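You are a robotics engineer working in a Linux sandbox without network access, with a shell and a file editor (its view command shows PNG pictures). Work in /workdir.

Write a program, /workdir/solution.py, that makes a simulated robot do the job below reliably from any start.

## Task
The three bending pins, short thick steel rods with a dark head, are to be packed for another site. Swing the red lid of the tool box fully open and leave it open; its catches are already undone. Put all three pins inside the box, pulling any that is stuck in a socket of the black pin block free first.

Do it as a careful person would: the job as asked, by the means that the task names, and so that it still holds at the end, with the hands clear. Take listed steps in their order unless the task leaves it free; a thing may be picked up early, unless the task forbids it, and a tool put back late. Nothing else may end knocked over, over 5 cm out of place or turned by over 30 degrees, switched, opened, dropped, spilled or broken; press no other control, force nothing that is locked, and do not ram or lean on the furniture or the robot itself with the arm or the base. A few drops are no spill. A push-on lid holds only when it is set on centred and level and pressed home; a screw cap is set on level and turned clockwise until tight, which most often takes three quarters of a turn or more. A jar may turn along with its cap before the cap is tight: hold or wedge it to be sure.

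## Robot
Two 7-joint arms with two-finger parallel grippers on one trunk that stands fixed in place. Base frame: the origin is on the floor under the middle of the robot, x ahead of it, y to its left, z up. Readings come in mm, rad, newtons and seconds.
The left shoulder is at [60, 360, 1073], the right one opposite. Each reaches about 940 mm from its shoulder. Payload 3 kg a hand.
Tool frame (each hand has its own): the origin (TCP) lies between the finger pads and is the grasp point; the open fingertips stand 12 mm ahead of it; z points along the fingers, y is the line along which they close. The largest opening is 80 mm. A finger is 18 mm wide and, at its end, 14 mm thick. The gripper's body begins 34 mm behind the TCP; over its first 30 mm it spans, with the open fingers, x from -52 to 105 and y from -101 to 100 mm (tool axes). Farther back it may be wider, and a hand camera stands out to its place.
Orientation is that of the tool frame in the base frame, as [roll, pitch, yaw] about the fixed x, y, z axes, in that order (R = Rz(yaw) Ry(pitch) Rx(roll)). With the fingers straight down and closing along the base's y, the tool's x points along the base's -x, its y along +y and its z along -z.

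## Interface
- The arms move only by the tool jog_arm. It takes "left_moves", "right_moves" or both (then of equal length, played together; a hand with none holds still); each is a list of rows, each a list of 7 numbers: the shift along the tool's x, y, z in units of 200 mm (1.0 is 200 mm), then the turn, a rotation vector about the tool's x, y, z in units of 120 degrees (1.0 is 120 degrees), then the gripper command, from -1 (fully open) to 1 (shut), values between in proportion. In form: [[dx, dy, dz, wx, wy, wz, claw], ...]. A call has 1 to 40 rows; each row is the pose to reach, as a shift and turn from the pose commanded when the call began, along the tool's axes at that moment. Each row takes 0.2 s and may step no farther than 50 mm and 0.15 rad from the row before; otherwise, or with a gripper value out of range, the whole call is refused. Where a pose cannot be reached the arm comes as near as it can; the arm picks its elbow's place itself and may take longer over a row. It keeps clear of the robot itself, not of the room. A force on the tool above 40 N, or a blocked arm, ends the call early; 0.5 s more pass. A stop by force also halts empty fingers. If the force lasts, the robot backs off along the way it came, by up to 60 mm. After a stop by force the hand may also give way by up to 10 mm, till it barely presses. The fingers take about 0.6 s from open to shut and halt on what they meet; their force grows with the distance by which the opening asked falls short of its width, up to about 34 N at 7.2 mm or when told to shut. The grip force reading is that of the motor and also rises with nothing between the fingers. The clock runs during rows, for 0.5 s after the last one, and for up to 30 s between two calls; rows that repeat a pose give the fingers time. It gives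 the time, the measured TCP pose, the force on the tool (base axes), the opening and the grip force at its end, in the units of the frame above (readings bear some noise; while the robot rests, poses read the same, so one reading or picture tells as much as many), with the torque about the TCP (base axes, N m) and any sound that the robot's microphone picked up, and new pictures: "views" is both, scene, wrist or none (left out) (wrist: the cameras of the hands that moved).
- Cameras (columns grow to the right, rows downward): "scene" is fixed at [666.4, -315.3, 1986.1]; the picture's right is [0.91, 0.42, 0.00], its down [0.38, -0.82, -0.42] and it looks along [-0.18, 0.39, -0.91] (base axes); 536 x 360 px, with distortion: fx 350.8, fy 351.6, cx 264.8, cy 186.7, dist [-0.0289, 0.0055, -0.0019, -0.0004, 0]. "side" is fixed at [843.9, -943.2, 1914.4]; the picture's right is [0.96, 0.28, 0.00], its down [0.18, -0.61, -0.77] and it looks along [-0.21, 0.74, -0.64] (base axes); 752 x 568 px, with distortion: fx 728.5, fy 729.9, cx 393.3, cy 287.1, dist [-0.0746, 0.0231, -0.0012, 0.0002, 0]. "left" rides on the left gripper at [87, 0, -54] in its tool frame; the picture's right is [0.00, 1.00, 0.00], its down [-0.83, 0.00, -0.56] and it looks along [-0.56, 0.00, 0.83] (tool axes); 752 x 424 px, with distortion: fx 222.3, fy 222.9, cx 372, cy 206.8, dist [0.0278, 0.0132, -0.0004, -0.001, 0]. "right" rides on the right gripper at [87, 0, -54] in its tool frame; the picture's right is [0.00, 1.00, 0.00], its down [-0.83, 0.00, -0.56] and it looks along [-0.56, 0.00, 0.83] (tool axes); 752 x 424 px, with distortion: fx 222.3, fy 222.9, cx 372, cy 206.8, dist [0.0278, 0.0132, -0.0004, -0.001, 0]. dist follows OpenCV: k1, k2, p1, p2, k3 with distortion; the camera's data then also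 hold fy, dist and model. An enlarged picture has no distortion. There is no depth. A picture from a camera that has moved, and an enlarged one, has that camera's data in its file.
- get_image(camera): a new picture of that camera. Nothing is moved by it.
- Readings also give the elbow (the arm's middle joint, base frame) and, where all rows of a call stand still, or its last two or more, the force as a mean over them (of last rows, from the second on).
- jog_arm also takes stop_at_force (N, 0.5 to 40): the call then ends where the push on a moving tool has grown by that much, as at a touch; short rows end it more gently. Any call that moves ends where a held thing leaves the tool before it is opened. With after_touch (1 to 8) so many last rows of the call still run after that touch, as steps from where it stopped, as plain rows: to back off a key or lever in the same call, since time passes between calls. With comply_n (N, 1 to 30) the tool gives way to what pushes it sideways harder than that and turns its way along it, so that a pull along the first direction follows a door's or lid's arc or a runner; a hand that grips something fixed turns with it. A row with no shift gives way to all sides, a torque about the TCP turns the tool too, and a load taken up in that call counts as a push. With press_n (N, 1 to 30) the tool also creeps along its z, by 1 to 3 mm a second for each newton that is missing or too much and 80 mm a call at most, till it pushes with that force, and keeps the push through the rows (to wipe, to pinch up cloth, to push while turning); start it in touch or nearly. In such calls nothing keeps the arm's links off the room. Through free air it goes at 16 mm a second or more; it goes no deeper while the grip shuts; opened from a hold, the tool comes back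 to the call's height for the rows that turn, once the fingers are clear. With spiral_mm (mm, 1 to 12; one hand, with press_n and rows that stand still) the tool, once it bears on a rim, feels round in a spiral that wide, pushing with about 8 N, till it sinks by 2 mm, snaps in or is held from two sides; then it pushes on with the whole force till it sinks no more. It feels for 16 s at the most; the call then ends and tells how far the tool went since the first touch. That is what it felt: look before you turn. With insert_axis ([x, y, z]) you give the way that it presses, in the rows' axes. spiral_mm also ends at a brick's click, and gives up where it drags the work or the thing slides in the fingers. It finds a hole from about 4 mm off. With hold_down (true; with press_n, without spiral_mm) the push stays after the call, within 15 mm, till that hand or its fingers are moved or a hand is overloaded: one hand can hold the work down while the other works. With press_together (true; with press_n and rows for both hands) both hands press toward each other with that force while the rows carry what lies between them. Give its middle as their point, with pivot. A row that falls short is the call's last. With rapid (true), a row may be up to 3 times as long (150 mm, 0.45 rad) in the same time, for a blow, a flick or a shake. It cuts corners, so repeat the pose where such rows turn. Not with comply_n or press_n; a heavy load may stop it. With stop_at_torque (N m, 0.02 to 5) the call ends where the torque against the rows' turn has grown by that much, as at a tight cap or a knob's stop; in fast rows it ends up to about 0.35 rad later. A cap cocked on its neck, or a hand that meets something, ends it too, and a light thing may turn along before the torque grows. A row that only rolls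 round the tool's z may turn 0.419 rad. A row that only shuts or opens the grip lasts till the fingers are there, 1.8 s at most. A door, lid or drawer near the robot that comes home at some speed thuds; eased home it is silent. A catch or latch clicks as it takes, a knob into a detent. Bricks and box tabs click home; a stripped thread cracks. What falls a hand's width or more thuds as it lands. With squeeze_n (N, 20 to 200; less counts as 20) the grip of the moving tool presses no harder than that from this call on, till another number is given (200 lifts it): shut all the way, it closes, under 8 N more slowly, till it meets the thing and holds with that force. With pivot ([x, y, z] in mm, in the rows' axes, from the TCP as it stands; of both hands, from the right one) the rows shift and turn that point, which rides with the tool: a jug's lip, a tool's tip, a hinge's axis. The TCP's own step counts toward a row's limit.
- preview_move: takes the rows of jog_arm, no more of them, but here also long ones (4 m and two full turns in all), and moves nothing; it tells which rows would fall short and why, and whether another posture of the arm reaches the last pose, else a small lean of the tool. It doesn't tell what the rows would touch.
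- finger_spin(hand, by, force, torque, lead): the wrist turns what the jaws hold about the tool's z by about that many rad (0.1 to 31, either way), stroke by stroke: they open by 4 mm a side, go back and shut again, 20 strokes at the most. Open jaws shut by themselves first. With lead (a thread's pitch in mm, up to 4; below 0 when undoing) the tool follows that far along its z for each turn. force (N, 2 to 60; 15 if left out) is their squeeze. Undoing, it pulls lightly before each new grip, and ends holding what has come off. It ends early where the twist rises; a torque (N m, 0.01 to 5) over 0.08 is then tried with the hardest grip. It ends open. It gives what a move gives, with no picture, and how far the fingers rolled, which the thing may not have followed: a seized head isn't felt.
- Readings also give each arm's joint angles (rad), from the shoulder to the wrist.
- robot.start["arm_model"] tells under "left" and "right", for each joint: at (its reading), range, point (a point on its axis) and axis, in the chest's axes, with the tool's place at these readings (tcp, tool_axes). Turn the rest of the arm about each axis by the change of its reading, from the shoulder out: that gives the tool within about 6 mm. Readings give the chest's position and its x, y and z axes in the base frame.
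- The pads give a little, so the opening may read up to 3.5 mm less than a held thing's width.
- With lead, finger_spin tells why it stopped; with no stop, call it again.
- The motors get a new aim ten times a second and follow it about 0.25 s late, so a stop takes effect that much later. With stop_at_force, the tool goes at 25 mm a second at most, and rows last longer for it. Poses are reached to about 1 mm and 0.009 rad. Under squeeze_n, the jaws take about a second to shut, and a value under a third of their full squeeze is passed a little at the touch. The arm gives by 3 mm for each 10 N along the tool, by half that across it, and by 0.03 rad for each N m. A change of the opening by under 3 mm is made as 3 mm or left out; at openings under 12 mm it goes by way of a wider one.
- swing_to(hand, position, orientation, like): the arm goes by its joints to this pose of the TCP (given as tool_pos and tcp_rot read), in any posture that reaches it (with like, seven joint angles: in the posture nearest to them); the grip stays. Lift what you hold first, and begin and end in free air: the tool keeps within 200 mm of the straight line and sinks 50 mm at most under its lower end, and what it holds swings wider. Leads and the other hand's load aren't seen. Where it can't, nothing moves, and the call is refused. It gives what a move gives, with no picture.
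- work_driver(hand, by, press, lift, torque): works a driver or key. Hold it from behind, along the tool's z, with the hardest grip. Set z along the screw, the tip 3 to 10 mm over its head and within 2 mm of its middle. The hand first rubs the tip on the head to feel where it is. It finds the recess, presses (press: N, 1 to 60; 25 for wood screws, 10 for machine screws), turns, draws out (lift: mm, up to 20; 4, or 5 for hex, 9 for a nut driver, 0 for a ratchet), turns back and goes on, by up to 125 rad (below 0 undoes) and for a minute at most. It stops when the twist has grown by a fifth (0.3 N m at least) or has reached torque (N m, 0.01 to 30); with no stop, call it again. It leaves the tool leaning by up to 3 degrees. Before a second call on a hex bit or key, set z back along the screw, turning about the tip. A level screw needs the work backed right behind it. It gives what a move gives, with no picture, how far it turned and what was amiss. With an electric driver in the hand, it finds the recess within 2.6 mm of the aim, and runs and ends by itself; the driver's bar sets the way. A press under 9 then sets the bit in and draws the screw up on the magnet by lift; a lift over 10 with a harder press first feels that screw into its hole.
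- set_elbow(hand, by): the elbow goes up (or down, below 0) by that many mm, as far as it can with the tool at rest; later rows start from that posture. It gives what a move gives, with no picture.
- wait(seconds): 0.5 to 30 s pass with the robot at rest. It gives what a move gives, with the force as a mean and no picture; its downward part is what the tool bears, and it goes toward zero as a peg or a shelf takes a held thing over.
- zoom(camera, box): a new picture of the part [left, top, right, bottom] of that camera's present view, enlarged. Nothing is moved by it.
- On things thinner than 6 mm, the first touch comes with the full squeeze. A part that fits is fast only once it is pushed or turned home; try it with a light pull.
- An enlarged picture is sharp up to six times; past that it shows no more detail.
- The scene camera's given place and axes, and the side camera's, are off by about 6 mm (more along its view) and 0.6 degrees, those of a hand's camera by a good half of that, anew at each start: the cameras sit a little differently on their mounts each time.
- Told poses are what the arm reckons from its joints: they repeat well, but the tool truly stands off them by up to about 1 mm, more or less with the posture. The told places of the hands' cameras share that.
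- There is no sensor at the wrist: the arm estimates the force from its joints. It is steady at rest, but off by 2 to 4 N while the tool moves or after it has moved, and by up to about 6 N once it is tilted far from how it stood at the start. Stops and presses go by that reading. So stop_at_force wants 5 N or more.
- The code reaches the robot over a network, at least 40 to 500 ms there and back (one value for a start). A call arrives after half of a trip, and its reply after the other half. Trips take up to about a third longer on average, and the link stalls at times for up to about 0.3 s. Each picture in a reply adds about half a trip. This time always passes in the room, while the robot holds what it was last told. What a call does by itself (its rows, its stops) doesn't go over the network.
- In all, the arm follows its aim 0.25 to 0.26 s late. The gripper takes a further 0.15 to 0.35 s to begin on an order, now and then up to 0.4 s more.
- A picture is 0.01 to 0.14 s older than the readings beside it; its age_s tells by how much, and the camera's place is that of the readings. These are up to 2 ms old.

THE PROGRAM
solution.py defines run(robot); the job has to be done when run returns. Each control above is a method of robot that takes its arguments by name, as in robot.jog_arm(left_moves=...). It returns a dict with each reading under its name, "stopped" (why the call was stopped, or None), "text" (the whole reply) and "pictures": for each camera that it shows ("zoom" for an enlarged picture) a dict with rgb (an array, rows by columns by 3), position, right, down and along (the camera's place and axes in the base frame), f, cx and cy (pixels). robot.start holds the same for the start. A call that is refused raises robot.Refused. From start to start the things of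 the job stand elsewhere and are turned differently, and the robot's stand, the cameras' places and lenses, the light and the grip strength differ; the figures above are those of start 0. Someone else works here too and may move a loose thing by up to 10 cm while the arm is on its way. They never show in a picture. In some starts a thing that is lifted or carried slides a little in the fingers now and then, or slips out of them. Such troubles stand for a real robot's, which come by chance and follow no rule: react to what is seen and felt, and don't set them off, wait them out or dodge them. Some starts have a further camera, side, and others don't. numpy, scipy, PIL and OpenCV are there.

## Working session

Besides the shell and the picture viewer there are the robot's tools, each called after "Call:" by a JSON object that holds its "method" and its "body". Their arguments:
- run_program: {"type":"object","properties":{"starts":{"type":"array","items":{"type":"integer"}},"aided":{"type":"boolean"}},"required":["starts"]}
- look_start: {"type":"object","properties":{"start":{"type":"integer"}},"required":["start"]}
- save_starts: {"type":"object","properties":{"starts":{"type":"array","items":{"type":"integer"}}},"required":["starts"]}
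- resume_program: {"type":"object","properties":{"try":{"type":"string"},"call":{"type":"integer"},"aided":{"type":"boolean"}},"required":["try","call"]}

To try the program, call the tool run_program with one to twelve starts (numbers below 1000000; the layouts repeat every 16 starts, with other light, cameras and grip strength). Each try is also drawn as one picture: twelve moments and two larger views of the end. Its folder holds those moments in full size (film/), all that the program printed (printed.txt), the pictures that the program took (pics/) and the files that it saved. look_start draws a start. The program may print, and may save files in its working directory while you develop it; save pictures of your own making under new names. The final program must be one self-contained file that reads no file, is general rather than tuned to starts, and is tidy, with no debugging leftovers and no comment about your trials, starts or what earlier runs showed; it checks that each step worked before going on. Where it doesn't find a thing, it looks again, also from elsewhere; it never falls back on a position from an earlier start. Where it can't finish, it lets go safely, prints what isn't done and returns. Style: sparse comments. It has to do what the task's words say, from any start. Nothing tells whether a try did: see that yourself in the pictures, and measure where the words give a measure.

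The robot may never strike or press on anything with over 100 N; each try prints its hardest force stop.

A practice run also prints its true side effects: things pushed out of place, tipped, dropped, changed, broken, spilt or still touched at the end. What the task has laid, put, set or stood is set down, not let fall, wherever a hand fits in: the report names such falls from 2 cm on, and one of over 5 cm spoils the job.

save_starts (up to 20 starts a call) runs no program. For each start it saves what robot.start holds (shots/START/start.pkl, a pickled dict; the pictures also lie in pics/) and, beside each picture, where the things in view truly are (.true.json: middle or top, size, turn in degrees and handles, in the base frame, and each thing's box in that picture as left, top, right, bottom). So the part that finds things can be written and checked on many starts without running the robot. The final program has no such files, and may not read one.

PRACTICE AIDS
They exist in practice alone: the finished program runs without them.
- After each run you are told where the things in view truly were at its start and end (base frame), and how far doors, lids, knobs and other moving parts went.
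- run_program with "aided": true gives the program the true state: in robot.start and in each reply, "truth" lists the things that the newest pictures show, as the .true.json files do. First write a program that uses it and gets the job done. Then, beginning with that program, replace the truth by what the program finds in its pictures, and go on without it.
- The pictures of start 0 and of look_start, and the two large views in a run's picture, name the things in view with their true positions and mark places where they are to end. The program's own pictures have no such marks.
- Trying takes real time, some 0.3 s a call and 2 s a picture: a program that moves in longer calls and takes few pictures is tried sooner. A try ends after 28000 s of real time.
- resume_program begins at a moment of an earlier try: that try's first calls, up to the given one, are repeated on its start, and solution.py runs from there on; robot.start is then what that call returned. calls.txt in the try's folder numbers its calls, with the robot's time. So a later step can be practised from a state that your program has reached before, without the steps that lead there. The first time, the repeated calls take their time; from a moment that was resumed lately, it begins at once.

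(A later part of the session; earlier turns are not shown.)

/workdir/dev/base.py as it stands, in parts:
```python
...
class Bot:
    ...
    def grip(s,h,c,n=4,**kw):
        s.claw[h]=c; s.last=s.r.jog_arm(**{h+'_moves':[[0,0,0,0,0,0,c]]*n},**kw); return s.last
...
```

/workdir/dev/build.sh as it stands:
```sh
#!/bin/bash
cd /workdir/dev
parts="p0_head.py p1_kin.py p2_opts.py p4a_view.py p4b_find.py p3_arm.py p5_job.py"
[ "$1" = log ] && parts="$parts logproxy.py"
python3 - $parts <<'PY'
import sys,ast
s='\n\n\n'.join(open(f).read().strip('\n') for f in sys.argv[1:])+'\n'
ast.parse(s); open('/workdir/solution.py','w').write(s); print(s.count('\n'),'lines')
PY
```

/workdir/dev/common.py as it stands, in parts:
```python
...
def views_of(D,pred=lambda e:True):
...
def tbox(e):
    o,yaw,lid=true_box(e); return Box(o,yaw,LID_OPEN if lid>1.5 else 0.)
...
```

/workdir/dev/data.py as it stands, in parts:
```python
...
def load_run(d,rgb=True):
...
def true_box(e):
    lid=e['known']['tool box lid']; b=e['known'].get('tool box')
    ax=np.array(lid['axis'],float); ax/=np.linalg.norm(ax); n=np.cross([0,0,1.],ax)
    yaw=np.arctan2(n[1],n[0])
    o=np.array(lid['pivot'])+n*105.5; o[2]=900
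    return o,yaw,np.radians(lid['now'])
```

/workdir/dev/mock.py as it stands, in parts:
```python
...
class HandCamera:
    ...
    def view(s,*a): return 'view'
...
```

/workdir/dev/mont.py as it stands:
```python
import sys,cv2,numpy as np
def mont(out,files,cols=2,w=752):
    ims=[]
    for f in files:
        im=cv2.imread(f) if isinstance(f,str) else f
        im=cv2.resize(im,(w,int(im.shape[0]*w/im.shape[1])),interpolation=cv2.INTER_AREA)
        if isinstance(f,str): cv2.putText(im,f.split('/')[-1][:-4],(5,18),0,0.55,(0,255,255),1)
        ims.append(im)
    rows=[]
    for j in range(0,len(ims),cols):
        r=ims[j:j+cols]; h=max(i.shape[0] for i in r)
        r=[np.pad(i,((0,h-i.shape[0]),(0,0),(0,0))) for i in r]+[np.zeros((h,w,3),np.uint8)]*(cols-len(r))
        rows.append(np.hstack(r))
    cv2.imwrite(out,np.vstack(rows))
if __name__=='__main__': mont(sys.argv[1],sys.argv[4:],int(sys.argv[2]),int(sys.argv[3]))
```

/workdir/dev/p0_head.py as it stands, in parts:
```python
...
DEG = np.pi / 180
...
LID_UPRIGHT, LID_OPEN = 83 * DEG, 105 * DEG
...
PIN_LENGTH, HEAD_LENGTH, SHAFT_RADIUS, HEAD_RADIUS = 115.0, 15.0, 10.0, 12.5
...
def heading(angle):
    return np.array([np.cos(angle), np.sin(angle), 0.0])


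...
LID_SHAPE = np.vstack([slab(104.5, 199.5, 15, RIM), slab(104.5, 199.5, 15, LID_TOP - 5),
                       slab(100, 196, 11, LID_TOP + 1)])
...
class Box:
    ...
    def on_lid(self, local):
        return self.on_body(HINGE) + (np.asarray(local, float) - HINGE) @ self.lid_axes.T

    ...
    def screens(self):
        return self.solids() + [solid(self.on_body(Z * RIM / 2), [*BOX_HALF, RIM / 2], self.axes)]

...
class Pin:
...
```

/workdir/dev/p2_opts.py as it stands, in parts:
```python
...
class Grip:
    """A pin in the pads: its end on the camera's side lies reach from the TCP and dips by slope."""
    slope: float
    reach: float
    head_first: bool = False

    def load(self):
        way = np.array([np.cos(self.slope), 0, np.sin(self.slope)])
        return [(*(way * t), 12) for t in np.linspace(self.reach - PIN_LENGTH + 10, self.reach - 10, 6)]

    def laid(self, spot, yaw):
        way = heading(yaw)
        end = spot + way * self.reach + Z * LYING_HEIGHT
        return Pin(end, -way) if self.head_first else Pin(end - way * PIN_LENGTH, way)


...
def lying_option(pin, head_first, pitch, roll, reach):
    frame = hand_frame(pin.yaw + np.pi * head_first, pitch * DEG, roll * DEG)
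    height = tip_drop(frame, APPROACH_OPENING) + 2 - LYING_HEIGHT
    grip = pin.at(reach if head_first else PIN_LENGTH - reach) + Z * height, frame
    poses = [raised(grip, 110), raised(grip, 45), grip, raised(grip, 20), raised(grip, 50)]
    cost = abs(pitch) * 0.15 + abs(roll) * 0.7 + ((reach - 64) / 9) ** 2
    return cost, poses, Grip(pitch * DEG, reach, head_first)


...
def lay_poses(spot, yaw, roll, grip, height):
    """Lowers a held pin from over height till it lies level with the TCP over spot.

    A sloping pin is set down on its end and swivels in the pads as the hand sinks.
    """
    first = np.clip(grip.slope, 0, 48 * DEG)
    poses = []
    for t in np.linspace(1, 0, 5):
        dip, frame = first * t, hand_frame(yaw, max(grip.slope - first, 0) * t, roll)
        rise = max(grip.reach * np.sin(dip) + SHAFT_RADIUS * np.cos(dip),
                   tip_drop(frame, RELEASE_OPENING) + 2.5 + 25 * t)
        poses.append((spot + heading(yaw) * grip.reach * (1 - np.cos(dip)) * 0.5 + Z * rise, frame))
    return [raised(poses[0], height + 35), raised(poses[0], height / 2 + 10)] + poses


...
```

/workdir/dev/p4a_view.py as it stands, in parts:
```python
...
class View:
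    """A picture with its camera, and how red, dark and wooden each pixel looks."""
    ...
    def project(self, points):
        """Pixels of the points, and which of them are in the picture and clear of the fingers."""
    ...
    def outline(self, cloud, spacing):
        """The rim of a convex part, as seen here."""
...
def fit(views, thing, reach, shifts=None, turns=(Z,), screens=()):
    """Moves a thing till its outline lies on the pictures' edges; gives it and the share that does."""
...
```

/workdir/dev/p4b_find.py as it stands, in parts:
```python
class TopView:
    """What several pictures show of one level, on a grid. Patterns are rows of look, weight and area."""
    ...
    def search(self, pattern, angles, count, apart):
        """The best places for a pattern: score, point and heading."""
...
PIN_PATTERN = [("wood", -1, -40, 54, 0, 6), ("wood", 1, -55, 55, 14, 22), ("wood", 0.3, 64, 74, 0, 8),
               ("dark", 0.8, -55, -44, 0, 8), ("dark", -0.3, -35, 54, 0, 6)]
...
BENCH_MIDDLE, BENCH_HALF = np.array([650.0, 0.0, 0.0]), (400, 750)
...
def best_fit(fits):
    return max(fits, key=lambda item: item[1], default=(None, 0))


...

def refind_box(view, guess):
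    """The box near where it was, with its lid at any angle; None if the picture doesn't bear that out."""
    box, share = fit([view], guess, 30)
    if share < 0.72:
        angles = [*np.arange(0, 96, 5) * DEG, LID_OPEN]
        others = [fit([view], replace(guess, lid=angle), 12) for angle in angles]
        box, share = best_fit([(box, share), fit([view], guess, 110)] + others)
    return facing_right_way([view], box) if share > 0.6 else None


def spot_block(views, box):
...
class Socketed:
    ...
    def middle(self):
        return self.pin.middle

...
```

```bash
cd /workdir/dev && python3 - <<'EOF'
s=open('p4b_find.py').read()
s=s.replace('''def refind_box(view, guess):''','''def raised_lid_angle(view, box):
    def support(angle):
        contrasts, seen = view.contrasts("red", *view.outline(replace(box, lid=angle).on_lid(LID_SHAPE), 10), 2, 1.2)
        return contrasts.max(1).sum() / max(seen.sum(), 1)

    angle = max(np.arange(85, 111, 2.5) * DEG, key=support)
    return angle if angle < LID_OPEN - 6 * DEG else LID_OPEN


def refind_box(view, guess):''')
s=s.replace('''        box, share = best_fit([(box, share), fit([view], guess, 110)] + others)
''','''        box, share = best_fit([(box, share), fit([view], guess, 110)] + others)
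    if box.lid > LID_UPRIGHT:
        box = replace(box, lid=raised_lid_angle(view, box))
''')
open('p4b_find.py','w').write(s)
EOF
cat > t_lid4.py <<'EOF'
exec(open('/workdir/dev/common.py').read())
E=pickle.load(open('lidviews.pkl','rb'))
out=[]
for e in E:
    v=View(e['pic'],e['wood']); v.place,v.axes=e['mount']; v.opening=e['opening']
    o,yaw,lid=true_box(e)
    b=refind_box(v,Box(o+[6,-5,0],yaw,LID_OPEN))
    out.append(f"{e['run'][-3:]}:{lid/DEG:.0f}>{b.lid/DEG:.0f}")
print(*out)
EOF
timeout 280 python3 t_lid4.py
python3 - <<'EOF'
import pickle,numpy as np
from scipy.spatial.transform import Rotation
np.set_printoptions(precision=2,suppress=True,linewidth=170)
for d,a,b in(('011_start230',40,52),('010_start211',41,52)):
    L=pickle.load(open(f'/workdir/runs/{d}/log.pkl','rb'))['log']
    for i in range(a,b):
        n,st,kw,rep,c=L[i]
        if 'left_tool_pos' in rep and n!='get_image':
            R=Rotation.from_euler('xyz',rep['left_tcp_rot']).as_matrix()
            print(i,st.split('/')[3:],np.array(rep['left_tool_pos']),'x',R[:,0],'y',R[:,1],np.array(rep['left_ft_force']),np.array(rep['left_wrist_torque']),rep['left_opening'])
            if rep['stopped']: print(rep['stopped'],np.array(rep['left_joint angles']),rep['left_elbow'])
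        elif 'truth' in rep: print(i,[(o['centre'],o['tilt'],o['yaw']) for o in rep['truth'] if o['name']=='bending pin' and o['centre'][0]<700])
EOF
```

```text
208:105>105 208:105>105 209:105>105 209:105>105 210:105>105 210:105>105 211:105>105 211:105>105 212:105>105 212:105>105 213:105>105 213:105>105 214:105>105 214:105>105 215:91>92 215:91>92 211:105>105 215:91>92 215:105>105 216:105>105 216:105>105 217:105>105 217:105>105 218:105>105 218:105>105 219:105>105 219:105>105 220:105>105 220:105>105 221:105>105 221:105>105 222:105>105 222:105>105 223:105>105 223:105>105 224:105>105 224:105>105 225:105>105 225:105>105 226:105>105 226:105>105 227:105>105 227:105>105 229:105>105 229:105>105 230:105>105 230:105>105 231:91>92 231:91>92 232:105>105 232:105>105 234:105>105 234:105>105 237:105>105 237:105>105 243:105>105 243:105>105 246:105>105 246:105>105
40 [([570.0, -317.0, 910.0], 89, 0.0)]
41 ['pick', 'jog'] [ 570.7 -299.1  921.5] x [-0.07 -0.87  0.5 ] y [-0.99  0.   -0.14] [ 2.1 -1.6  1.9] [ 0.15  0.01 -0.23] 42.0
42 ['pick', 'set_fingers', 'jog'] [ 570.4 -299.6  922.3] x [-0.07 -0.87  0.5 ] y [-0.99 -0.   -0.14] [ 1.2 -2.2  3.3] [-0.12  0.   -0.21] 18.0
43 ['pick', 'pull_free', 'jog'] [ 570.7 -299.6  971.5] x [-0.07 -0.87  0.49] y [-0.99 -0.   -0.14] [-0.8 -0.4 -4.4] [-0.04 -0.19 -0.07] 18.0
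44 ['lay', 'travel', 'swing'] [ 576.9 -193.7 1239.5] x [-0.2  -0.92  0.33] y [-0.97  0.13 -0.23] [ 0.9 -1.7 -3.8] [ 0.02  0.06 -0.16] 18.0
45 ['lay', 'travel', 'swing'] [ 586.1   27.1 1307.1] x [-0.4  -0.91  0.08] y [-0.9   0.37 -0.24] [ 2.   1.3 -2. ] [-0.22  0.2  -0.26] 18.0
46 ['lay', 'travel', 'swing'] [ 571.9  226.3 1234.9] x [-0.66 -0.75  0.  ] y [-0.75  0.66 -0.  ] [ 1.4  0.6 -2.2] [-0.15  0.07 -0.1 ] 18.0
47 ['lay', 'travel', 'swing'] [ 495.2  232.3 1109.7] x [-0.67 -0.75  0.  ] y [-0.75  0.67  0.  ] [ 1.8  1.4 -3.9] [-0.26  0.11 -0.07] 18.0
48 [([490.0, 226.0, 1089.0], 125, -36.0)]
49 ['lay', 'jog'] [498.1 235.6 926.7] x [-0.67 -0.74  0.01] y [-0.74  0.67 -0.  ] [ 2.5 -0.6 -1.6] [ 0.08  0.13 -0.28] 18.0
stopped in row 28 (left hand): the force on the tool changed by as much as was asked; the commanded pose now lies on the row's line, as far along as the tool got [ 1.71 -0.26 -1.47  2.52 -0.41  0.69  1.41] [152.1, 421.1, 1380.9]
50 ['lay', 'set_fingers', 'jog'] [498.2 235.4 926.8] x [-0.67 -0.74  0.01] y [-0.74  0.67 -0.  ] [ 2.5 -0.6  1.2] [ 0.03  0.16 -0.28] 30.0
51 ['lay', 'jog'] [ 497.6  235.  1109.4] x [-0.67 -0.75 -0.  ] y [-0.75  0.67 -0.  ] [ 1.   0.4 -1.8] [ 0.02 -0.05 -0.17] 30.0
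41 ['pick', 'jog'] [ 569.9 -270.3  920.8] x [ 0.02  0.98 -0.21] y [0.99 0.01 0.14] [ 0.4 -1.3  1.4] [0.2  0.02 0.02] 42.2
42 ['pick', 'set_fingers', 'jog'] [ 569.9 -270.3  921. ] x [ 0.02  0.98 -0.21] y [0.99 0.01 0.14] [ 0.4 -1.6  1.5] [0.18 0.01 0.02] 18.2
43 ['pick', 'pull_free', 'jog'] [ 570.1 -270.4  970.8] x [ 0.02  0.98 -0.21] y [0.99 0.01 0.14] [-0.4  0.6 -4.4] [-0.16 -0.05 -0.06] 18.2
44 ['lay', 'travel', 'swing'] [ 482.3 -231.1 1300.4] x [ 0.02  0.98 -0.2 ] y [0.99 0.01 0.14] [ 1.   0.4 -1.6] [-0.08  0.14  0.02] 18.2
45 ['lay', 'travel', 'swing'] [ 581.9    7.2 1331.1] x [-0.91  0.39 -0.1 ] y [ 0.4   0.88 -0.24] [ 0.2 -1.5 -2.3] [ 0.11 -0.13  0.01] 17.9
46 ['lay', 'travel', 'swing'] [ 524.5  170.5 1330.2] x [-0.87 -0.47  0.17] y [-0.5   0.85 -0.17] [-0.7 -0.6 -2.2] [-0.09  0.01  0.03] 17.9
47 ['lay', 'travel', 'swing'] [ 407.4  265.9 1299.8] x [-0.17 -0.99  0.  ] y [-0.99  0.17  0.  ] [ 0.3 -0.3 -2. ] [0.   0.03 0.09] 17.9
48 ['lay', 'travel', 'swing'] [ 497.1  229.3 1102.8] x [-0.17 -0.99  0.  ] y [-0.99  0.17  0.  ] [-1.6  1.3 -1.3] [-0.14 -0.11  0.03] 17.9
49 [([496.0, 223.0, 1090.0], 101, 172.0)]
50 ['lay', 'jog'] [497.1 228.7 927.6] x [-0.17 -0.99  0.  ] y [-0.99  0.17  0.  ] [-1.2  0.4  0.2] [-0.07 -0.08 -0.02] 17.9
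stopped in row 25 (left hand): the force on the tool changed by as much as was asked; the commanded pose now lies on the row's line, as far along as the tool got [ 0.32 -0.03 -0.03  2.53  0.    0.65  1.69] [129.0, 340.0, 1392.0]
51 ['lay', 'set_fingers', 'jog'] [496.4 228.6 927.7] x [-0.17 -0.99  0.  ] y [-0.99  0.17  0.  ] [-0.3  0.4  1.3] [-0.08  0.03  0.01] 30.0
```

```bash
cd /workdir/dev && python3 - <<'EOF'
s=open('p2_opts.py').read()
s=s.replace('''    """A pin in the pads: its end on the camera's side lies reach from the TCP and dips by slope."""
    slope: float
    reach: float
    head_first: bool = False
''','''    """A pin in the pads, depth beyond the TCP: its end on the camera's side lies reach away and dips by slope."""
    slope: float
    reach: float
    depth: float = 0.0
    head_first: bool = False
''')
s=s.replace("return [(*(way * t), 12) for t","return [(*(way * t + Z * self.depth), 12) for t")
s=s.replace("Grip(pitch * DEG, reach, head_first)","Grip(pitch * DEG, reach, height, head_first)")
s=s.replace("rise = max(grip.reach * np.sin(dip) + SHAFT_RADIUS * np.cos(dip),","rise = max(grip.reach * np.sin(dip) + (SHAFT_RADIUS + grip.depth) * np.cos(dip),")
open('p2_opts.py','w').write(s)
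EOF
grep -n "Grip(" p*.py; ./build.sh log
```

```text
p2_opts.py:27:LEVEL_GRIP = Grip(0.0, 64.0)
p2_opts.py:90:                            Grip((90 - lean) * DEG, PIN_LENGTH - length)))
p2_opts.py:100:    return cost, poses, Grip(pitch * DEG, reach, height, head_first)
1552 lines
```

Call:
{"method": "run_program", "body": {"starts": [247,263,233,235,236,238,239,228,262,259,248,253], "aided": true}}

```text
start 247: the program ran to its end; ended at 257 s after 109 calls; force stops 0; side effects: none; picture: runs/012_start247/film.png
truly, at the start (base frame, mm): tool box lid middle [592.0, 217.0, 1067.0], turned to -0.0 degrees (shut 0.0, open 105.0); bending pin middle [748.0, -230.0, 965.0], turned 0.0 degrees; tool box middle [592.0, 218.0, 963.0], turned -6.0 degrees; bending pin middle [748.0, -130.0, 965.0], turned 0.0 degrees; bending pin middle [570.0, -317.0, 910.0], turned 0.0 degrees; left tool box catch middle [468.0, 98.0, 986.0], turned to 90.0 degrees (shut 0.0, open 90.0)
truly, at the end (base frame, mm): tool box lid middle [605.0, 370.0, 1118.0], turned to 105.0 degrees (shut 0.0, open 105.0); bending pin middle [526.0, 202.0, 915.0], turned 156.0 degrees; tool box middle [587.0, 193.0, 963.0], turned -6.0 degrees; bending pin middle [582.0, 192.0, 915.0], turned 154.0 degrees; bending pin middle [618.0, 170.0, 915.0], turned 154.0 degrees; vice jaw middle [408.0, 460.0, 970.0], slid to 0.0 (shut 0.0, open 80.0); vice screw bar middle [333.0, 460.0, 946.0], turned to -0.0 degrees (shut 0.0, open 200.0)
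truly, parts that move: tool box lid turns from 0 (shut) to 105 (open) degrees: -0 at the start, -0 to 105 on the way, 105 at the end; left tool box catch turns from 0 (shut) to 90 (open) degrees: 90 at the start, 90 to 90 on the way, 90 at the end; right tool box catch turns from 0 (shut) to 90 (open) degrees: 90 at the start, 90 to 90 on the way, 90 at the end; vice jaw slides from 0 (shut) to 80 (open) mm: -0 at the start, -0 to -0 on the way, 0 at the end; anti-spatter spray bottle trigger turns from 0 (shut) to 20 (open) degrees: -0 at the start, -0 to -0 on the way, -0 at the end; vice screw bar turns from 0 (shut) to 200 (open) degrees: -0 at the start, -0 to -0 on the way, -0 at the end
Done: the lid is open and the pins are in the box

start 263: the program ran to its end; ended at 287 s after 104 calls; force stops 0; side effects: none; picture: runs/012_start263/film.png
truly, at the start (base frame, mm): tool box lid middle [592.0, 217.0, 1067.0], turned to -0.0 degrees (shut 0.0, open 105.0); bending pin middle [748.0, -230.0, 965.0], turned 0.0 degrees; tool box middle [592.0, 218.0, 963.0], turned -6.0 degrees; bending pin middle [748.0, -130.0, 965.0], turned 0.0 degrees; bending pin middle [570.0, -317.0, 910.0], turned 0.0 degrees
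truly, at the end (base frame, mm): tool box lid middle [603.0, 370.0, 1118.0], turned to 105.0 degrees (shut 0.0, open 105.0); bending pin middle [582.0, 196.0, 915.0], turned 157.0 degrees; tool box middle [589.0, 193.0, 963.0], turned -4.0 degrees; bending pin middle [515.0, 204.0, 915.0], turned -6.0 degrees; bending pin middle [639.0, 204.0, 914.0], turned -24.0 degrees; vice jaw middle [408.0, 460.0, 970.0], slid to 0.0 (shut 0.0, open 80.0); vice screw bar middle [333.0, 460.0, 946.0], turned to 0.0 degrees (shut 0.0, open 200.0)
truly, parts that move: tool box lid turns from 0 (shut) to 105 (open) degrees: -0 at the start, -0 to 105 on the way, 105 at the end; right tool box catch turns from 0 (shut) to 90 (open) degrees: 90 at the start, 90 to 90 on the way, 90 at the end; left tool box catch turns from 0 (shut) to 90 (open) degrees: 90 at the start, 90 to 90 on the way, 90 at the end; anti-spatter spray bottle trigger turns from 0 (shut) to 20 (open) degrees: -0 at the start, -0 to -0 on the way, -0 at the end; vice jaw slides from 0 (shut) to 80 (open) mm: -0 at the start, -0 to -0 on the way, 0 at the end; vice screw bar turns from 0 (shut) to 200 (open) degrees: -0 at the start, -0 to -0 on the way, 0 at the end
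Done: the lid is open and the pins are in the box

start 233: the program ran to its end; ended at 227 s after 94 calls; force stops 0; side effects: none; picture: runs/012_start233/film.png
truly, at the start (base frame, mm): tool box lid middle [556.0, 110.0, 1067.0], turned to -0.0 degrees (shut 0.0, open 105.0); bending pin middle [698.0, -230.0, 965.0], turned 0.0 degrees; tool box middle [557.0, 110.0, 963.0], turned -88.0 degrees; bending pin middle [698.0, -130.0, 965.0], turned 0.0 degrees; bending pin middle [520.0, -317.0, 910.0], turned 0.0 degrees; right tool box catch middle [430.0, -7.0, 986.0], turned to 90.0 degrees (shut 0.0, open 90.0)
truly, at the end (base frame, mm): tool box lid middle [734.0, 118.0, 1118.0], turned to 105.0 degrees (shut 0.0, open 105.0); bending pin middle [564.0, 35.0, 915.0], turned 94.0 degrees; tool box middle [557.0, 111.0, 963.0], turned -88.0 degrees; bending pin middle [560.0, 85.0, 915.0], turned 92.0 degrees; bending pin middle [538.0, 130.0, 914.0], turned 92.0 degrees; vice jaw middle [358.0, 460.0, 970.0], slid to -0.0 (shut 0.0, open 80.0); vice screw bar middle [283.0, 460.0, 946.0], turned to -0.0 degrees (shut 0.0, open 200.0)
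truly, parts that move: tool box lid turns from 0 (shut) to 105 (open) degrees: -0 at the start, -0 to 105 on the way, 105 at the end; right tool box catch turns from 0 (shut) to 90 (open) degrees: 90 at the start, 90 to 90 on the way, 90 at the end; left tool box catch turns from 0 (shut) to 90 (open) degrees: 90 at the start, 90 to 90 on the way, 90 at the end; vice jaw slides from 0 (shut) to 80 (open) mm: -0 at the start, -0 to -0 on the way, -0 at the end; vice screw bar turns from 0 (shut) to 200 (open) degrees: -0 at the start, -0 to -0 on the way, -0 at the end; anti-spatter spray bottle trigger turns from 0 (shut) to 20 (open) degrees: -0 at the start, -0 to -0 on the way, -0 at the end
Done: the lid is open and the pins are in the box

start 235: the program ran to its end; ended at 228 s after 95 calls; force stops 0; side effects: none; picture: runs/012_start235/film.png
truly, at the start (base frame, mm): tool box lid middle [508.0, 107.0, 1067.0], turned to -0.0 degrees (shut 0.0, open 105.0); bending pin middle [748.0, -230.0, 965.0], turned 0.0 degrees; tool box middle [509.0, 107.0, 963.0], turned -88.0 degrees; bending pin middle [748.0, -130.0, 965.0], turned 0.0 degrees; bending pin middle [570.0, -317.0, 910.0], turned 0.0 degrees
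truly, at the end (base frame, mm): tool box lid middle [687.0, 115.0, 1118.0], turned to 105.0 degrees (shut 0.0, open 105.0); bending pin middle [511.0, 80.0, 915.0], turned 92.0 degrees; tool box middle [510.0, 109.0, 963.0], turned -88.0 degrees; bending pin middle [510.0, 128.0, 915.0], turned 93.0 degrees; bending pin middle [491.0, 32.0, 914.0], turned 92.0 degrees; vice jaw middle [408.0, 460.0, 970.0], slid to -0.0 (shut 0.0, open 80.0); vice screw bar middle [333.0, 460.0, 946.0], turned to -0.0 degrees (shut 0.0, open 200.0)
truly, parts that move: tool box lid turns from 0 (shut) to 105 (open) degrees: -0 at the start, -0 to 105 on the way, 105 at the end; right tool box catch turns from 0 (shut) to 90 (open) degrees: 90 at the start, 90 to 90 on the way, 90 at the end; left tool box catch turns from 0 (shut) to 90 (open) degrees: 90 at the start, 90 to 90 on the way, 90 at the end; vice jaw slides from 0 (shut) to 80 (open) mm: -0 at the start, -0 to -0 on the way, -0 at the end; vice screw bar turns from 0 (shut) to 200 (open) degrees: -0 at the start, -0 to -0 on the way, -0 at the end; left workbench drawer slides from 0 (shut) to 415 (open) mm: 0 at the start, 0 to 0 on the way, 0 at the end; anti-spatter spray bottle trigger turns from 0 (shut) to 20 (open) degrees: -0 at the start, -0 to -0 on the way, -0 at the end; right workbench drawer slides from 0 (shut) to 415 (open) mm: 0 at the start, 0 to 0 on the way, 0 at the end
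Done: the lid is open and the pins are in the box

start 236: the program ran to its end; ended at 260 s after 93 calls; force stops 0; side effects: none; picture: runs/012_start236/film.png
truly, at the start (base frame, mm): tool box lid middle [628.0, 306.0, 1067.0], turned to -0.0 degrees (shut 0.0, open 105.0); bending pin middle [748.0, -180.0, 965.0], turned 0.0 degrees; tool box middle [629.0, 306.0, 963.0], turned -100.0 degrees; bending pin middle [748.0, -80.0, 965.0], turned 0.0 degrees; bending pin middle [570.0, -267.0, 910.0], turned 0.0 degrees
truly, at the end (base frame, mm): tool box lid middle [805.0, 277.0, 1118.0], turned to 105.0 degrees (shut 0.0, open 105.0); bending pin middle [626.0, 282.0, 915.0], turned 79.0 degrees; tool box middle [630.0, 307.0, 963.0], turned -100.0 degrees; bending pin middle [623.0, 231.0, 915.0], turned -102.0 degrees; bending pin middle [659.0, 320.0, 914.0], turned 80.0 degrees; vice jaw middle [408.0, 510.0, 970.0], slid to -0.0 (shut 0.0, open 80.0); vice screw bar middle [333.0, 510.0, 946.0], turned to -0.0 degrees (shut 0.0, open 200.0)
truly, parts that move: tool box lid turns from 0 (shut) to 105 (open) degrees: -0 at the start, -0 to 105 on the way, 105 at the end; right tool box catch turns from 0 (shut) to 90 (open) degrees: 90 at the start, 90 to 90 on the way, 90 at the end; left tool box catch turns from 0 (shut) to 90 (open) degrees: 90 at the start, 90 to 90 on the way, 90 at the end; anti-spatter spray bottle trigger turns from 0 (shut) to 20 (open) degrees: -0 at the start, -0 to -0 on the way, -0 at the end; vice jaw slides from 0 (shut) to 80 (open) mm: -0 at the start, -0 to -0 on the way, -0 at the end; vice screw bar turns from 0 (shut) to 200 (open) degrees: -0 at the start, -0 to -0 on the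 way, -0 at the end
Done: the lid is open and the pins are in the box

start 238: the program ran to its end; ended at 249 s after 104 calls; force stops 0; side effects: none; picture: runs/012_start238/film.png
truly, at the start (base frame, mm): tool box lid middle [572.0, 317.0, 1067.0], turned to -0.0 degrees (shut 0.0, open 105.0); bending pin middle [748.0, -180.0, 965.0], turned 0.0 degrees; tool box middle [572.0, 316.0, 963.0], turned -177.0 degrees; bending pin middle [748.0, -80.0, 965.0], turned 0.0 degrees; bending pin middle [570.0, -267.0, 910.0], turned 0.0 degrees
truly, at the end (base frame, mm): tool box lid middle [579.0, 137.0, 1118.0], turned to 105.0 degrees (shut 0.0, open 105.0); bending pin middle [576.0, 314.0, 914.0], turned 160.0 degrees; tool box middle [570.0, 315.0, 963.0], turned -177.0 degrees; bending pin middle [494.0, 309.0, 915.0], turned -180.0 degrees; bending pin middle [638.0, 342.0, 915.0], turned -178.0 degrees; right tool box catch middle [452.0, 441.0, 986.0], turned to 90.0 degrees (shut 0.0, open 90.0); vice jaw middle [408.0, 510.0, 970.0], slid to -0.0 (shut 0.0, open 80.0); vice screw bar middle [333.0, 510.0, 946.0], turned to -0.0 degrees (shut 0.0, open 200.0)
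truly, parts that move: tool box lid turns from 0 (shut) to 105 (open) degrees: -0 at the start, -0 to 105 on the way, 105 at the end; right tool box catch turns from 0 (shut) to 90 (open) degrees: 90 at the start, 89.9 to 90 on the way, 90 at the end; left tool box catch turns from 0 (shut) to 90 (open) degrees: 90 at the start, 90 to 90 on the way, 90 at the end; vice jaw slides from 0 (shut) to 80 (open) mm: -0 at the start, -0 to -0 on the way, -0 at the end; anti-spatter spray bottle trigger turns from 0 (shut) to 20 (open) degrees: -0 at the start, -0 to -0 on the way, -0 at the end; vice screw bar turns from 0 (shut) to 200 (open) degrees: -0 at the start, -0 to -0 on the way, -0 at the end
Done: the lid is open and the pins are in the box

start 239: the program ran to its end; ended at 295 s after 129 calls; force stops 0; side effects: none; picture: runs/012_start239/film.png
truly, at the start (base frame, mm): tool box lid middle [519.0, 95.0, 1067.0], turned to -0.0 degrees (shut 0.0, open 105.0); bending pin middle [748.0, -230.0, 965.0], turned 0.0 degrees; tool box middle [520.0, 95.0, 963.0], turned -95.0 degrees; bending pin middle [748.0, -130.0, 965.0], turned 0.0 degrees; bending pin middle [570.0, -317.0, 910.0], turned 0.0 degrees; left tool box catch middle [399.0, 218.0, 986.0], turned to 90.0 degrees (shut 0.0, open 90.0)
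truly, at the end (base frame, mm): tool box lid middle [698.0, 80.0, 1118.0], turned to 105.0 degrees (shut 0.0, open 105.0); bending pin middle [522.0, 26.0, 915.0], turned 86.0 degrees; tool box middle [521.0, 97.0, 963.0], turned -95.0 degrees; bending pin middle [525.0, 73.0, 915.0], turned 85.0 degrees; bending pin middle [570.0, -317.0, 910.0], turned 0.0 degrees; vice jaw middle [408.0, 460.0, 970.0], slid to -0.0 (shut 0.0, open 80.0); vice screw bar middle [333.0, 460.0, 946.0], turned to -0.0 degrees (shut 0.0, open 200.0)
truly, parts that move: tool box lid turns from 0 (shut) to 105 (open) degrees: -0 at the start, -0 to 105 on the way, 105 at the end; left tool box catch turns from 0 (shut) to 90 (open) degrees: 90 at the start, 90 to 90 on the way, 90 at the end; right tool box catch turns from 0 (shut) to 90 (open) degrees: 90 at the start, 90 to 90 on the way, 90 at the end; vice jaw slides from 0 (shut) to 80 (open) mm: -0 at the start, -0 to -0 on the way, -0 at the end; vice screw bar turns from 0 (shut) to 200 (open) degrees: -0 at the start, -0 to -0 on the way, -0 at the end
Not done: only 2 of the 3 pins are in the box

start 228: the program ran to its end; ended at 268 s after 104 calls; force stops 0; side effects: none; picture: runs/012_start228/film.png
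truly, at the start (base frame, mm): tool box lid middle [522.0, 226.0, 1067.0], turned to -0.0 degrees (shut 0.0, open 105.0); bending pin middle [698.0, -130.0, 965.0], turned 0.0 degrees; tool box middle [521.0, 226.0, 963.0], turned 66.0 degrees; bending pin middle [698.0, -30.0, 965.0], turned 0.0 degrees; bending pin middle [520.0, -217.0, 910.0], turned 0.0 degrees
truly, at the end (base frame, mm): tool box lid middle [360.0, 300.0, 1118.0], turned to 105.0 degrees (shut 0.0, open 105.0); bending pin middle [485.0, 160.0, 915.0], turned -112.0 degrees; tool box middle [522.0, 227.0, 963.0], turned 66.0 degrees; bending pin middle [505.0, 202.0, 915.0], turned 64.0 degrees; bending pin middle [547.0, 240.0, 915.0], turned -114.0 degrees; vice jaw middle [358.0, 560.0, 970.0], slid to -0.0 (shut 0.0, open 80.0)
truly, parts that move: tool box lid turns from 0 (shut) to 105 (open) degrees: -0 at the start, -0 to 105 on the way, 105 at the end; left tool box catch turns from 0 (shut) to 90 (open) degrees: 90 at the start, 90 to 90 on the way, 90 at the end; right tool box catch turns from 0 (shut) to 90 (open) degrees: 90 at the start, 90 to 90 on the way, 90 at the end; vice jaw slides from 0 (shut) to 80 (open) mm: -0 at the start, -0 to -0 on the way, -0 at the end; vice screw bar turns from 0 (shut) to 200 (open) degrees: -0 at the start, -0 to -0 on the way, -0 at the end; anti-spatter spray bottle trigger turns from 0 (shut) to 20 (open) degrees: -0 at the start, -0 to -0 on the way, -0 at the end
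Trouble: the pin has been moved
Done: the lid is open and the pins are in the box

start 262: the program ran to its end; ended at 342 s after 146 calls; force stops 0; side effects: none; picture: runs/012_start262/film.png
truly, at the start (base frame, mm): tool box lid middle [560.0, 180.0, 1067.0], turned to -0.0 degrees (shut 0.0, open 105.0); bending pin middle [748.0, -230.0, 965.0], turned 0.0 degrees; tool box middle [560.0, 179.0, 963.0], turned 157.0 degrees; bending pin middle [748.0, -130.0, 965.0], turned 0.0 degrees; bending pin middle [570.0, -317.0, 910.0], turned 0.0 degrees; right tool box catch middle [507.0, 344.0, 986.0], turned to 90.0 degrees (shut 0.0, open 90.0)
truly, at the end (base frame, mm): tool box lid middle [490.0, 16.0, 1118.0], turned to 105.0 degrees (shut 0.0, open 105.0); bending pin middle [563.0, 207.0, 915.0], turned -21.0 degrees; tool box middle [558.0, 180.0, 963.0], turned 157.0 degrees; bending pin middle [605.0, 180.0, 915.0], turned 159.0 degrees; bending pin middle [493.0, 233.0, 915.0], turned -23.0 degrees; vice jaw middle [408.0, 460.0, 970.0], slid to -0.0 (shut 0.0, open 80.0); vice screw bar middle [333.0, 460.0, 946.0], turned to -0.0 degrees (shut 0.0, open 200.0)
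truly, parts that move: tool box lid turns from 0 (shut) to 105 (open) degrees: -0 at the start, -0 to 105 on the way, 105 at the end; right tool box catch turns from 0 (shut) to 90 (open) degrees: 90 at the start, 90 to 90 on the way, 90 at the end; left tool box catch turns from 0 (shut) to 90 (open) degrees: 90 at the start, 90 to 90 on the way, 90 at the end; anti-spatter spray bottle trigger turns from 0 (shut) to 20 (open) degrees: -0 at the start, -0 to -0 on the way, -0 at the end; vice jaw slides from 0 (shut) to 80 (open) mm: -0 at the start, -0 to -0 on the way, -0 at the end; vice screw bar turns from 0 (shut) to 200 (open) degrees: -0 at the start, -0 to -0 on the way, -0 at the end
Done: the lid is open and the pins are in the box

start 259: the program ran to its end; ended at 474 s after 181 calls; force stops 0; side effects: none; picture: runs/012_start259/film.png
truly, at the start (base frame, mm): tool box lid middle [559.0, 191.0, 1067.0], turned to -0.0 degrees (shut 0.0, open 105.0); bending pin middle [748.0, -180.0, 965.0], turned 0.0 degrees; tool box middle [559.0, 190.0, 963.0], turned 171.0 degrees; bending pin middle [748.0, -80.0, 965.0], turned 0.0 degrees; bending pin middle [570.0, -267.0, 910.0], turned 0.0 degrees; right tool box catch middle [470.0, 338.0, 986.0], turned to 90.0 degrees (shut 0.0, open 90.0)
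truly, at the end (base frame, mm): tool box lid middle [531.0, 13.0, 1118.0], turned to 105.0 degrees (shut 0.0, open 105.0); bending pin middle [493.0, 220.0, 914.0], turned 173.0 degrees; tool box middle [559.0, 189.0, 963.0], turned 171.0 degrees; bending pin middle [587.0, 200.0, 915.0], turned -7.0 degrees; bending pin middle [540.0, 214.0, 914.0], turned 171.0 degrees; vice jaw middle [408.0, 510.0, 970.0], slid to -0.0 (shut 0.0, open 80.0); vice screw bar middle [333.0, 510.0, 946.0], turned to -0.0 degrees (shut 0.0, open 200.0)
truly, parts that move: tool box lid turns from 0 (shut) to 105 (open) degrees: -0 at the start, -0 to 105 on the way, 105 at the end; right tool box catch turns from 0 (shut) to 90 (open) degrees: 90 at the start, 90 to 90 on the way, 90 at the end; left tool box catch turns from 0 (shut) to 90 (open) degrees: 90 at the start, 90 to 90 on the way, 90 at the end; vice jaw slides from 0 (shut) to 80 (open) mm: -0 at the start, -0 to -0 on the way, -0 at the end; vice screw bar turns from 0 (shut) to 200 (open) degrees: -0 at the start, -0 to -0 on the way, -0 at the end; anti-spatter spray bottle trigger turns from 0 (shut) to 20 (open) degrees: -0 at the start, -0 to -0 on the way, -0 at the end
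Trouble: the pin has been moved
Done: the lid is open and the pins are in the box

start 248: the program ran to its end; ended at 280 s after 123 calls; force stops 0; side effects: none; picture: runs/012_start248/film.png
truly, at the start (base frame, mm): tool box lid middle [591.0, 213.0, 1067.0], turned to -0.0 degrees (shut 0.0, open 105.0); bending pin middle [748.0, -180.0, 965.0], turned 0.0 degrees; tool box middle [592.0, 212.0, 963.0], turned -169.0 degrees; bending pin middle [748.0, -80.0, 965.0], turned 0.0 degrees; bending pin middle [570.0, -267.0, 910.0], turned 0.0 degrees; right tool box catch middle [457.0, 320.0, 986.0], turned to 90.0 degrees (shut 0.0, open 90.0)
truly, at the end (base frame, mm): tool box lid middle [624.0, 37.0, 1118.0], turned to 105.0 degrees (shut 0.0, open 105.0); bending pin middle [521.0, 193.0, 915.0], turned 15.0 degrees; tool box middle [590.0, 212.0, 963.0], turned -169.0 degrees; bending pin middle [645.0, 198.0, 915.0], turned 13.0 degrees; bending pin middle [579.0, 192.0, 915.0], turned 11.0 degrees; vice jaw middle [408.0, 510.0, 970.0], slid to -0.0 (shut 0.0, open 80.0); vice screw bar middle [333.0, 510.0, 946.0], turned to -0.0 degrees (shut 0.0, open 200.0)
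truly, parts that move: tool box lid turns from 0 (shut) to 105 (open) degrees: -0 at the start, -0 to 105 on the way, 105 at the end; right tool box catch turns from 0 (shut) to 90 (open) degrees: 90 at the start, 90 to 90 on the way, 90 at the end; left tool box catch turns from 0 (shut) to 90 (open) degrees: 90 at the start, 90 to 90 on the way, 90 at the end; anti-spatter spray bottle trigger turns from 0 (shut) to 20 (open) degrees: -0 at the start, -0 to -0 on the way, -0 at the end; vice jaw slides from 0 (shut) to 80 (open) mm: -0 at the start, -0 to -0 on the way, -0 at the end; vice screw bar turns from 0 (shut) to 200 (open) degrees: -0 at the start, -0 to -0 on the way, -0 at the end
Done: the lid is open and the pins are in the box

start 253: the program ran to its end; ended at 329 s after 137 calls; force stops 0; side effects: none; picture: runs/012_start253/film.png
truly, at the start (base frame, mm): tool box lid middle [621.0, 146.0, 1067.0], turned to -0.0 degrees (shut 0.0, open 105.0); bending pin middle [798.0, -180.0, 965.0], turned 0.0 degrees; tool box middle [621.0, 145.0, 963.0], turned -177.0 degrees; bending pin middle [798.0, -80.0, 965.0], turned 0.0 degrees; bending pin middle [620.0, -267.0, 910.0], turned 0.0 degrees; right tool box catch middle [503.0, 271.0, 986.0], turned to 90.0 degrees (shut 0.0, open 90.0)
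truly, at the end (base frame, mm): tool box lid middle [627.0, -34.0, 1118.0], turned to 105.0 degrees (shut 0.0, open 105.0); bending pin middle [592.0, 160.0, 914.0], turned 3.0 degrees; tool box middle [619.0, 143.0, 963.0], turned -177.0 degrees; bending pin middle [652.0, 163.0, 915.0], turned 3.0 degrees; bending pin middle [545.0, 159.0, 914.0], turned 2.0 degrees; vice screw bar middle [383.0, 510.0, 946.0], turned to -0.0 degrees (shut 0.0, open 200.0); vice jaw middle [458.0, 510.0, 970.0], slid to -0.0 (shut 0.0, open 80.0)
truly, parts that move: tool box lid turns from 0 (shut) to 105 (open) degrees: -0 at the start, -0 to 105 on the way, 105 at the end; right tool box catch turns from 0 (shut) to 90 (open) degrees: 90 at the start, 90 to 90 on the way, 90 at the end; left tool box catch turns from 0 (shut) to 90 (open) degrees: 90 at the start, 90 to 90 on the way, 90 at the end; vice jaw slides from 0 (shut) to 80 (open) mm: -0 at the start, -0 to -0 on the way, -0 at the end; vice screw bar turns from 0 (shut) to 200 (open) degrees: -0 at the start, -0 to -0 on the way, -0 at the end; anti-spatter spray bottle trigger turns from 0 (shut) to 20 (open) degrees: -0 at the start, -0 to -0 on the way, -0 at the end
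Done: the lid is open and the pins are in the box
```

```bash
cd /workdir/dev && python3 showlog.py 012_start239 | grep -E "get_|STOP|REF" | cut -c1-200; python3 events.py 012_start259; ls ../runs/012_start239/pics/*.png | xargs -n1 basename | tr '\n' ' '
```

```text
4  get_ l attempt/next_step/take_stock/find_box/look_at_box/look cpu0.0 [[748, -230, 965], [748, -130, 965], [570, -317, 910]]
8  get_ r attempt/next_step/find_pins/look_over_bench/look cpu0.0 [[748, -230, 965], [748, -130, 965], [570, -317, 910]]
10  get_ r attempt/next_step/find_pins/look_over_bench/look cpu0.0 [[748, -230, 965], [748, -130, 965], [570, -317, 910]]
13  get_ r attempt/next_step/find_pins/look_over_bench/look cpu0.0 [[748, -230, 965], [748, -130, 965], [570, -317, 910]]
18  get_ l attempt/next_step/find_pins/look_over_bench/look cpu0.0 [[748, -230, 965], [748, -130, 965], [570, -317, 910]]
22  get_ r attempt/next_step/find_pins/look_over_bench/look cpu0.0 [[748, -230, 965], [748, -130, 965], [570, -317, 910]]
25  get_ l attempt/next_step/find_pins/look_over_bench/look cpu0.0 [[748, -230, 965], [748, -130, 965], [570, -317, 910]]
28  get_ l attempt/next_step/open_lid/reach_for_tab cpu0.0 [[748, -230, 965], [748, -130, 965], [570, -317, 910]]
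30  get_ l attempt/next_step/open_lid/reach_for_tab cpu0.0 [[748, -230, 965], [748, -130, 965], [570, -317, 910]]
43  get_ l attempt/next_step/take_stock/find_box/look_at_box/look cpu0.0 [[748, -230, 965], [748, -130, 965], [570, -317, 910]]
49  get_ r attempt/next_step/pick/aim_at_pin cpu0.0 [[748, -230, 965], [748, -130, 965], [570, -317, 910]]
51  get_ r attempt/next_step/pick/aim_at_pin cpu0.0 [[748, -230, 965], [748, -130, 965], [570, -317, 910]]
58  get_ r attempt/next_step/lay cpu0.0 [[526, 27, 1112], [748, -130, 965], [570, -317, 910]]
62  get_ r attempt/next_step/lay cpu0.0 [[522, 26, 915], [748, -130, 965], [570, -317, 910]]
66  get_ r attempt/next_step/find_pins/look_over_bench/look cpu0.0 [[522, 26, 915], [748, -130, 965], [570, -317, 910]]
69  get_ r attempt/next_step/find_pins/look_over_bench/look cpu0.0 [[522, 26, 915], [748, -130, 965], [570, -317, 910]]
72  get_ r attempt/next_step/find_pins/look_over_bench/look cpu0.0 [[522, 26, 915], [748, -130, 965], [570, -317, 910]]
76  get_ l attempt/next_step/find_pins/look_over_bench/look cpu0.0 [[522, 26, 915], [748, -130, 965], [570, -317, 910]]
80  get_ r attempt/next_step/find_pins/look_over_bench/look cpu0.0 [[522, 26, 915], [748, -130, 965], [570, -317, 910]]
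83  get_ l attempt/next_step/find_pins/look_over_bench/look cpu0.0 [[522, 26, 915], [748, -130, 965], [570, -317, 910]]
90  get_ r attempt/next_step/pick/aim_at_pin cpu0.0 [[522, 26, 915], [748, -130, 965], [570, -317, 910]]
92  get_ r attempt/next_step/pick/aim_at_pin cpu0.0 [[522, 26, 915], [748, -130, 965], [570, -317, 910]]
101  get_ r attempt/next_step/lay cpu0.0 [[522, 26, 915], [530, 75, 1114], [570, -317, 910]]
105  get_ r attempt/next_step/lay cpu0.0 [[522, 26, 915], [525, 73, 915], [570, -317, 910]]
110  get_ r attempt/next_step/take_stock/find_box/look_at_box/look cpu0.0 [[522, 26, 915], [525, 73, 915], [570, -317, 910]]
113  get_ r attempt/next_step/find_pins/look_over_bench/look cpu0.0 [[522, 26, 915], [525, 73, 915], [570, -317, 910]]
115  get_ r attempt/next_step/find_pins/look_over_bench/look cpu0.0 [[522, 26, 915], [525, 73, 915], [570, -317, 910]]
118  get_ r attempt/next_step/find_pins/look_over_bench/look cpu0.0 [[522, 26, 915], [525, 73, 915], [570, -317, 910]]
122  get_ l attempt/next_step/find_pins/look_over_bench/look cpu0.0 [[522, 26, 915], [525, 73, 915], [570, -317, 910]]
125  get_ r attempt/next_step/find_pins/look_over_bench/look cpu0.0 [[522, 26, 915], [525, 73, 915], [570, -317, 910]]
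128  get_ l attempt/next_step/find_pins/look_over_bench/look cpu0.0 [[522, 26, 915], [525, 73, 915], [570, -317, 910]]
012_start259 cpu 66 max 12
   4 l take_stock [(570, -267, 910), (748, -180, 965), (748, -80, 965)]
   63 r lay [(521, -208, 911), (624, -250, 911), (748, -80, 965)]
   84 l lay [(493, 220, 1099), (624, -250, 911), (748, -80, 965)]
   88 l lay [(493, 220, 914), (624, -250, 911), (748, -80, 965)]
   105 r lay [(493, 220, 914), (580, -210, 910), (748, -80, 965)]
   127 l lay [(493, 220, 914), (541, 213, 1096), (748, -80, 965)]
   131 l lay [(493, 220, 914), (540, 214, 914), (748, -80, 965)]
   150 r lay [(493, 220, 914), (540, 214, 914), (579, -214, 911)]
   170 l lay [(493, 220, 914), (540, 214, 914), (587, 201, 1099)]
   174 l lay [(493, 220, 914), (540, 214, 914), (587, 200, 915)]
000_left.png 000_right.png 000_scene.png 000_side.png 005_left.png 010_right.png 012_right.png 016_right.png 023_left.png 028_right.png 032_left.png 036_left.png 038_left.png 056_left.png 064_right.png 066_right.png 075_right.png 080_right.png 085_right.png 089_right.png 092_right.png 097_left.png 102_right.png 105_left.png 113_right.png 115_right.png 126_right.png 131_right.png 137_right.png 140_right.png 142_right.png 146_right.png 150_left.png 154_right.png 157_left.png 
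```

```bash
cd /workdir/dev && cat > t_f5.py <<'EOF'
exec(open('/workdir/dev/common.py').read())
E=views_of(load_run('012_start239'),lambda e:e['i'] in(8,10,13,22))
print(E[0]['camera'].wood)
pin=Pin(np.array([570,-317-57.5,911.]),Y)
ims=[]
for e in E:
    v=e['view']
    u=v.project(pin.middle[None])[0][0].astype(int)
    def crop(a): 
        a=np.pad(a,((60,60),(60,60),(0,0))); return cv2.resize(a[u[1]:u[1]+120,u[0]:u[0]+120],None,fx=2.5,fy=2.5,interpolation=cv2.INTER_CUBIC)
    g=lambda n:np.repeat((v.maps[n]*255).astype(np.uint8)[...,None],3,2)
    ims.append(np.vstack([crop(e['pic']['rgb'][:,:,::-1]),crop(g('wood')),crop(g('dark'))]))
cv2.imwrite('/workdir/t1.png',np.hstack(ims))
V=[e['view'] for e in E]
box=tbox(E[0])
for vs in (V[:1],V[:2],V[:3],V):
    for score, place, yaw in TopView(vs, BENCH_MIDDLE + Z * 911, BENCH_HALF, box.screens()).search(PIN_PATTERN, np.arange(0, 360, 7.5) * DEG, 3, (70, 16)):
        p, share = fit(vs, Pin(place - heading(yaw) * PIN_LENGTH / 2, heading(yaw)), 8)
        print(len(vs),round(score,2),round(share,2),place,round(yaw/DEG))
EOF
python3 t_f5.py
```

```text
[  0.12   0.22 165.  ]
1 0.88 0.92 [ 571. -321.  911.] 90
1 0.86 0.2 [ 886. -498.  911.] 165
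1 0.81 0.74 [ 991. -396.  911.] 172
2 0.84 0.83 [ 571. -324.  911.] 90
2 0.81 0.74 [ 991. -396.  911.] 172
2 0.79 0.83 [ 991. -348.  911.] 180
3 0.79 0.67 [ 571. -318.  911.] 90
3 0.75 0.07 [ 379. -399.  911.] 352
3 0.75 0.32 [1036. -453.  911.] 262
4 0.79 0.76 [ 571. -321.  911.] 90
4 0.69 0.13 [367. -66. 911.] 315
4 0.67 0.41 [919. 324. 911.] 128
```

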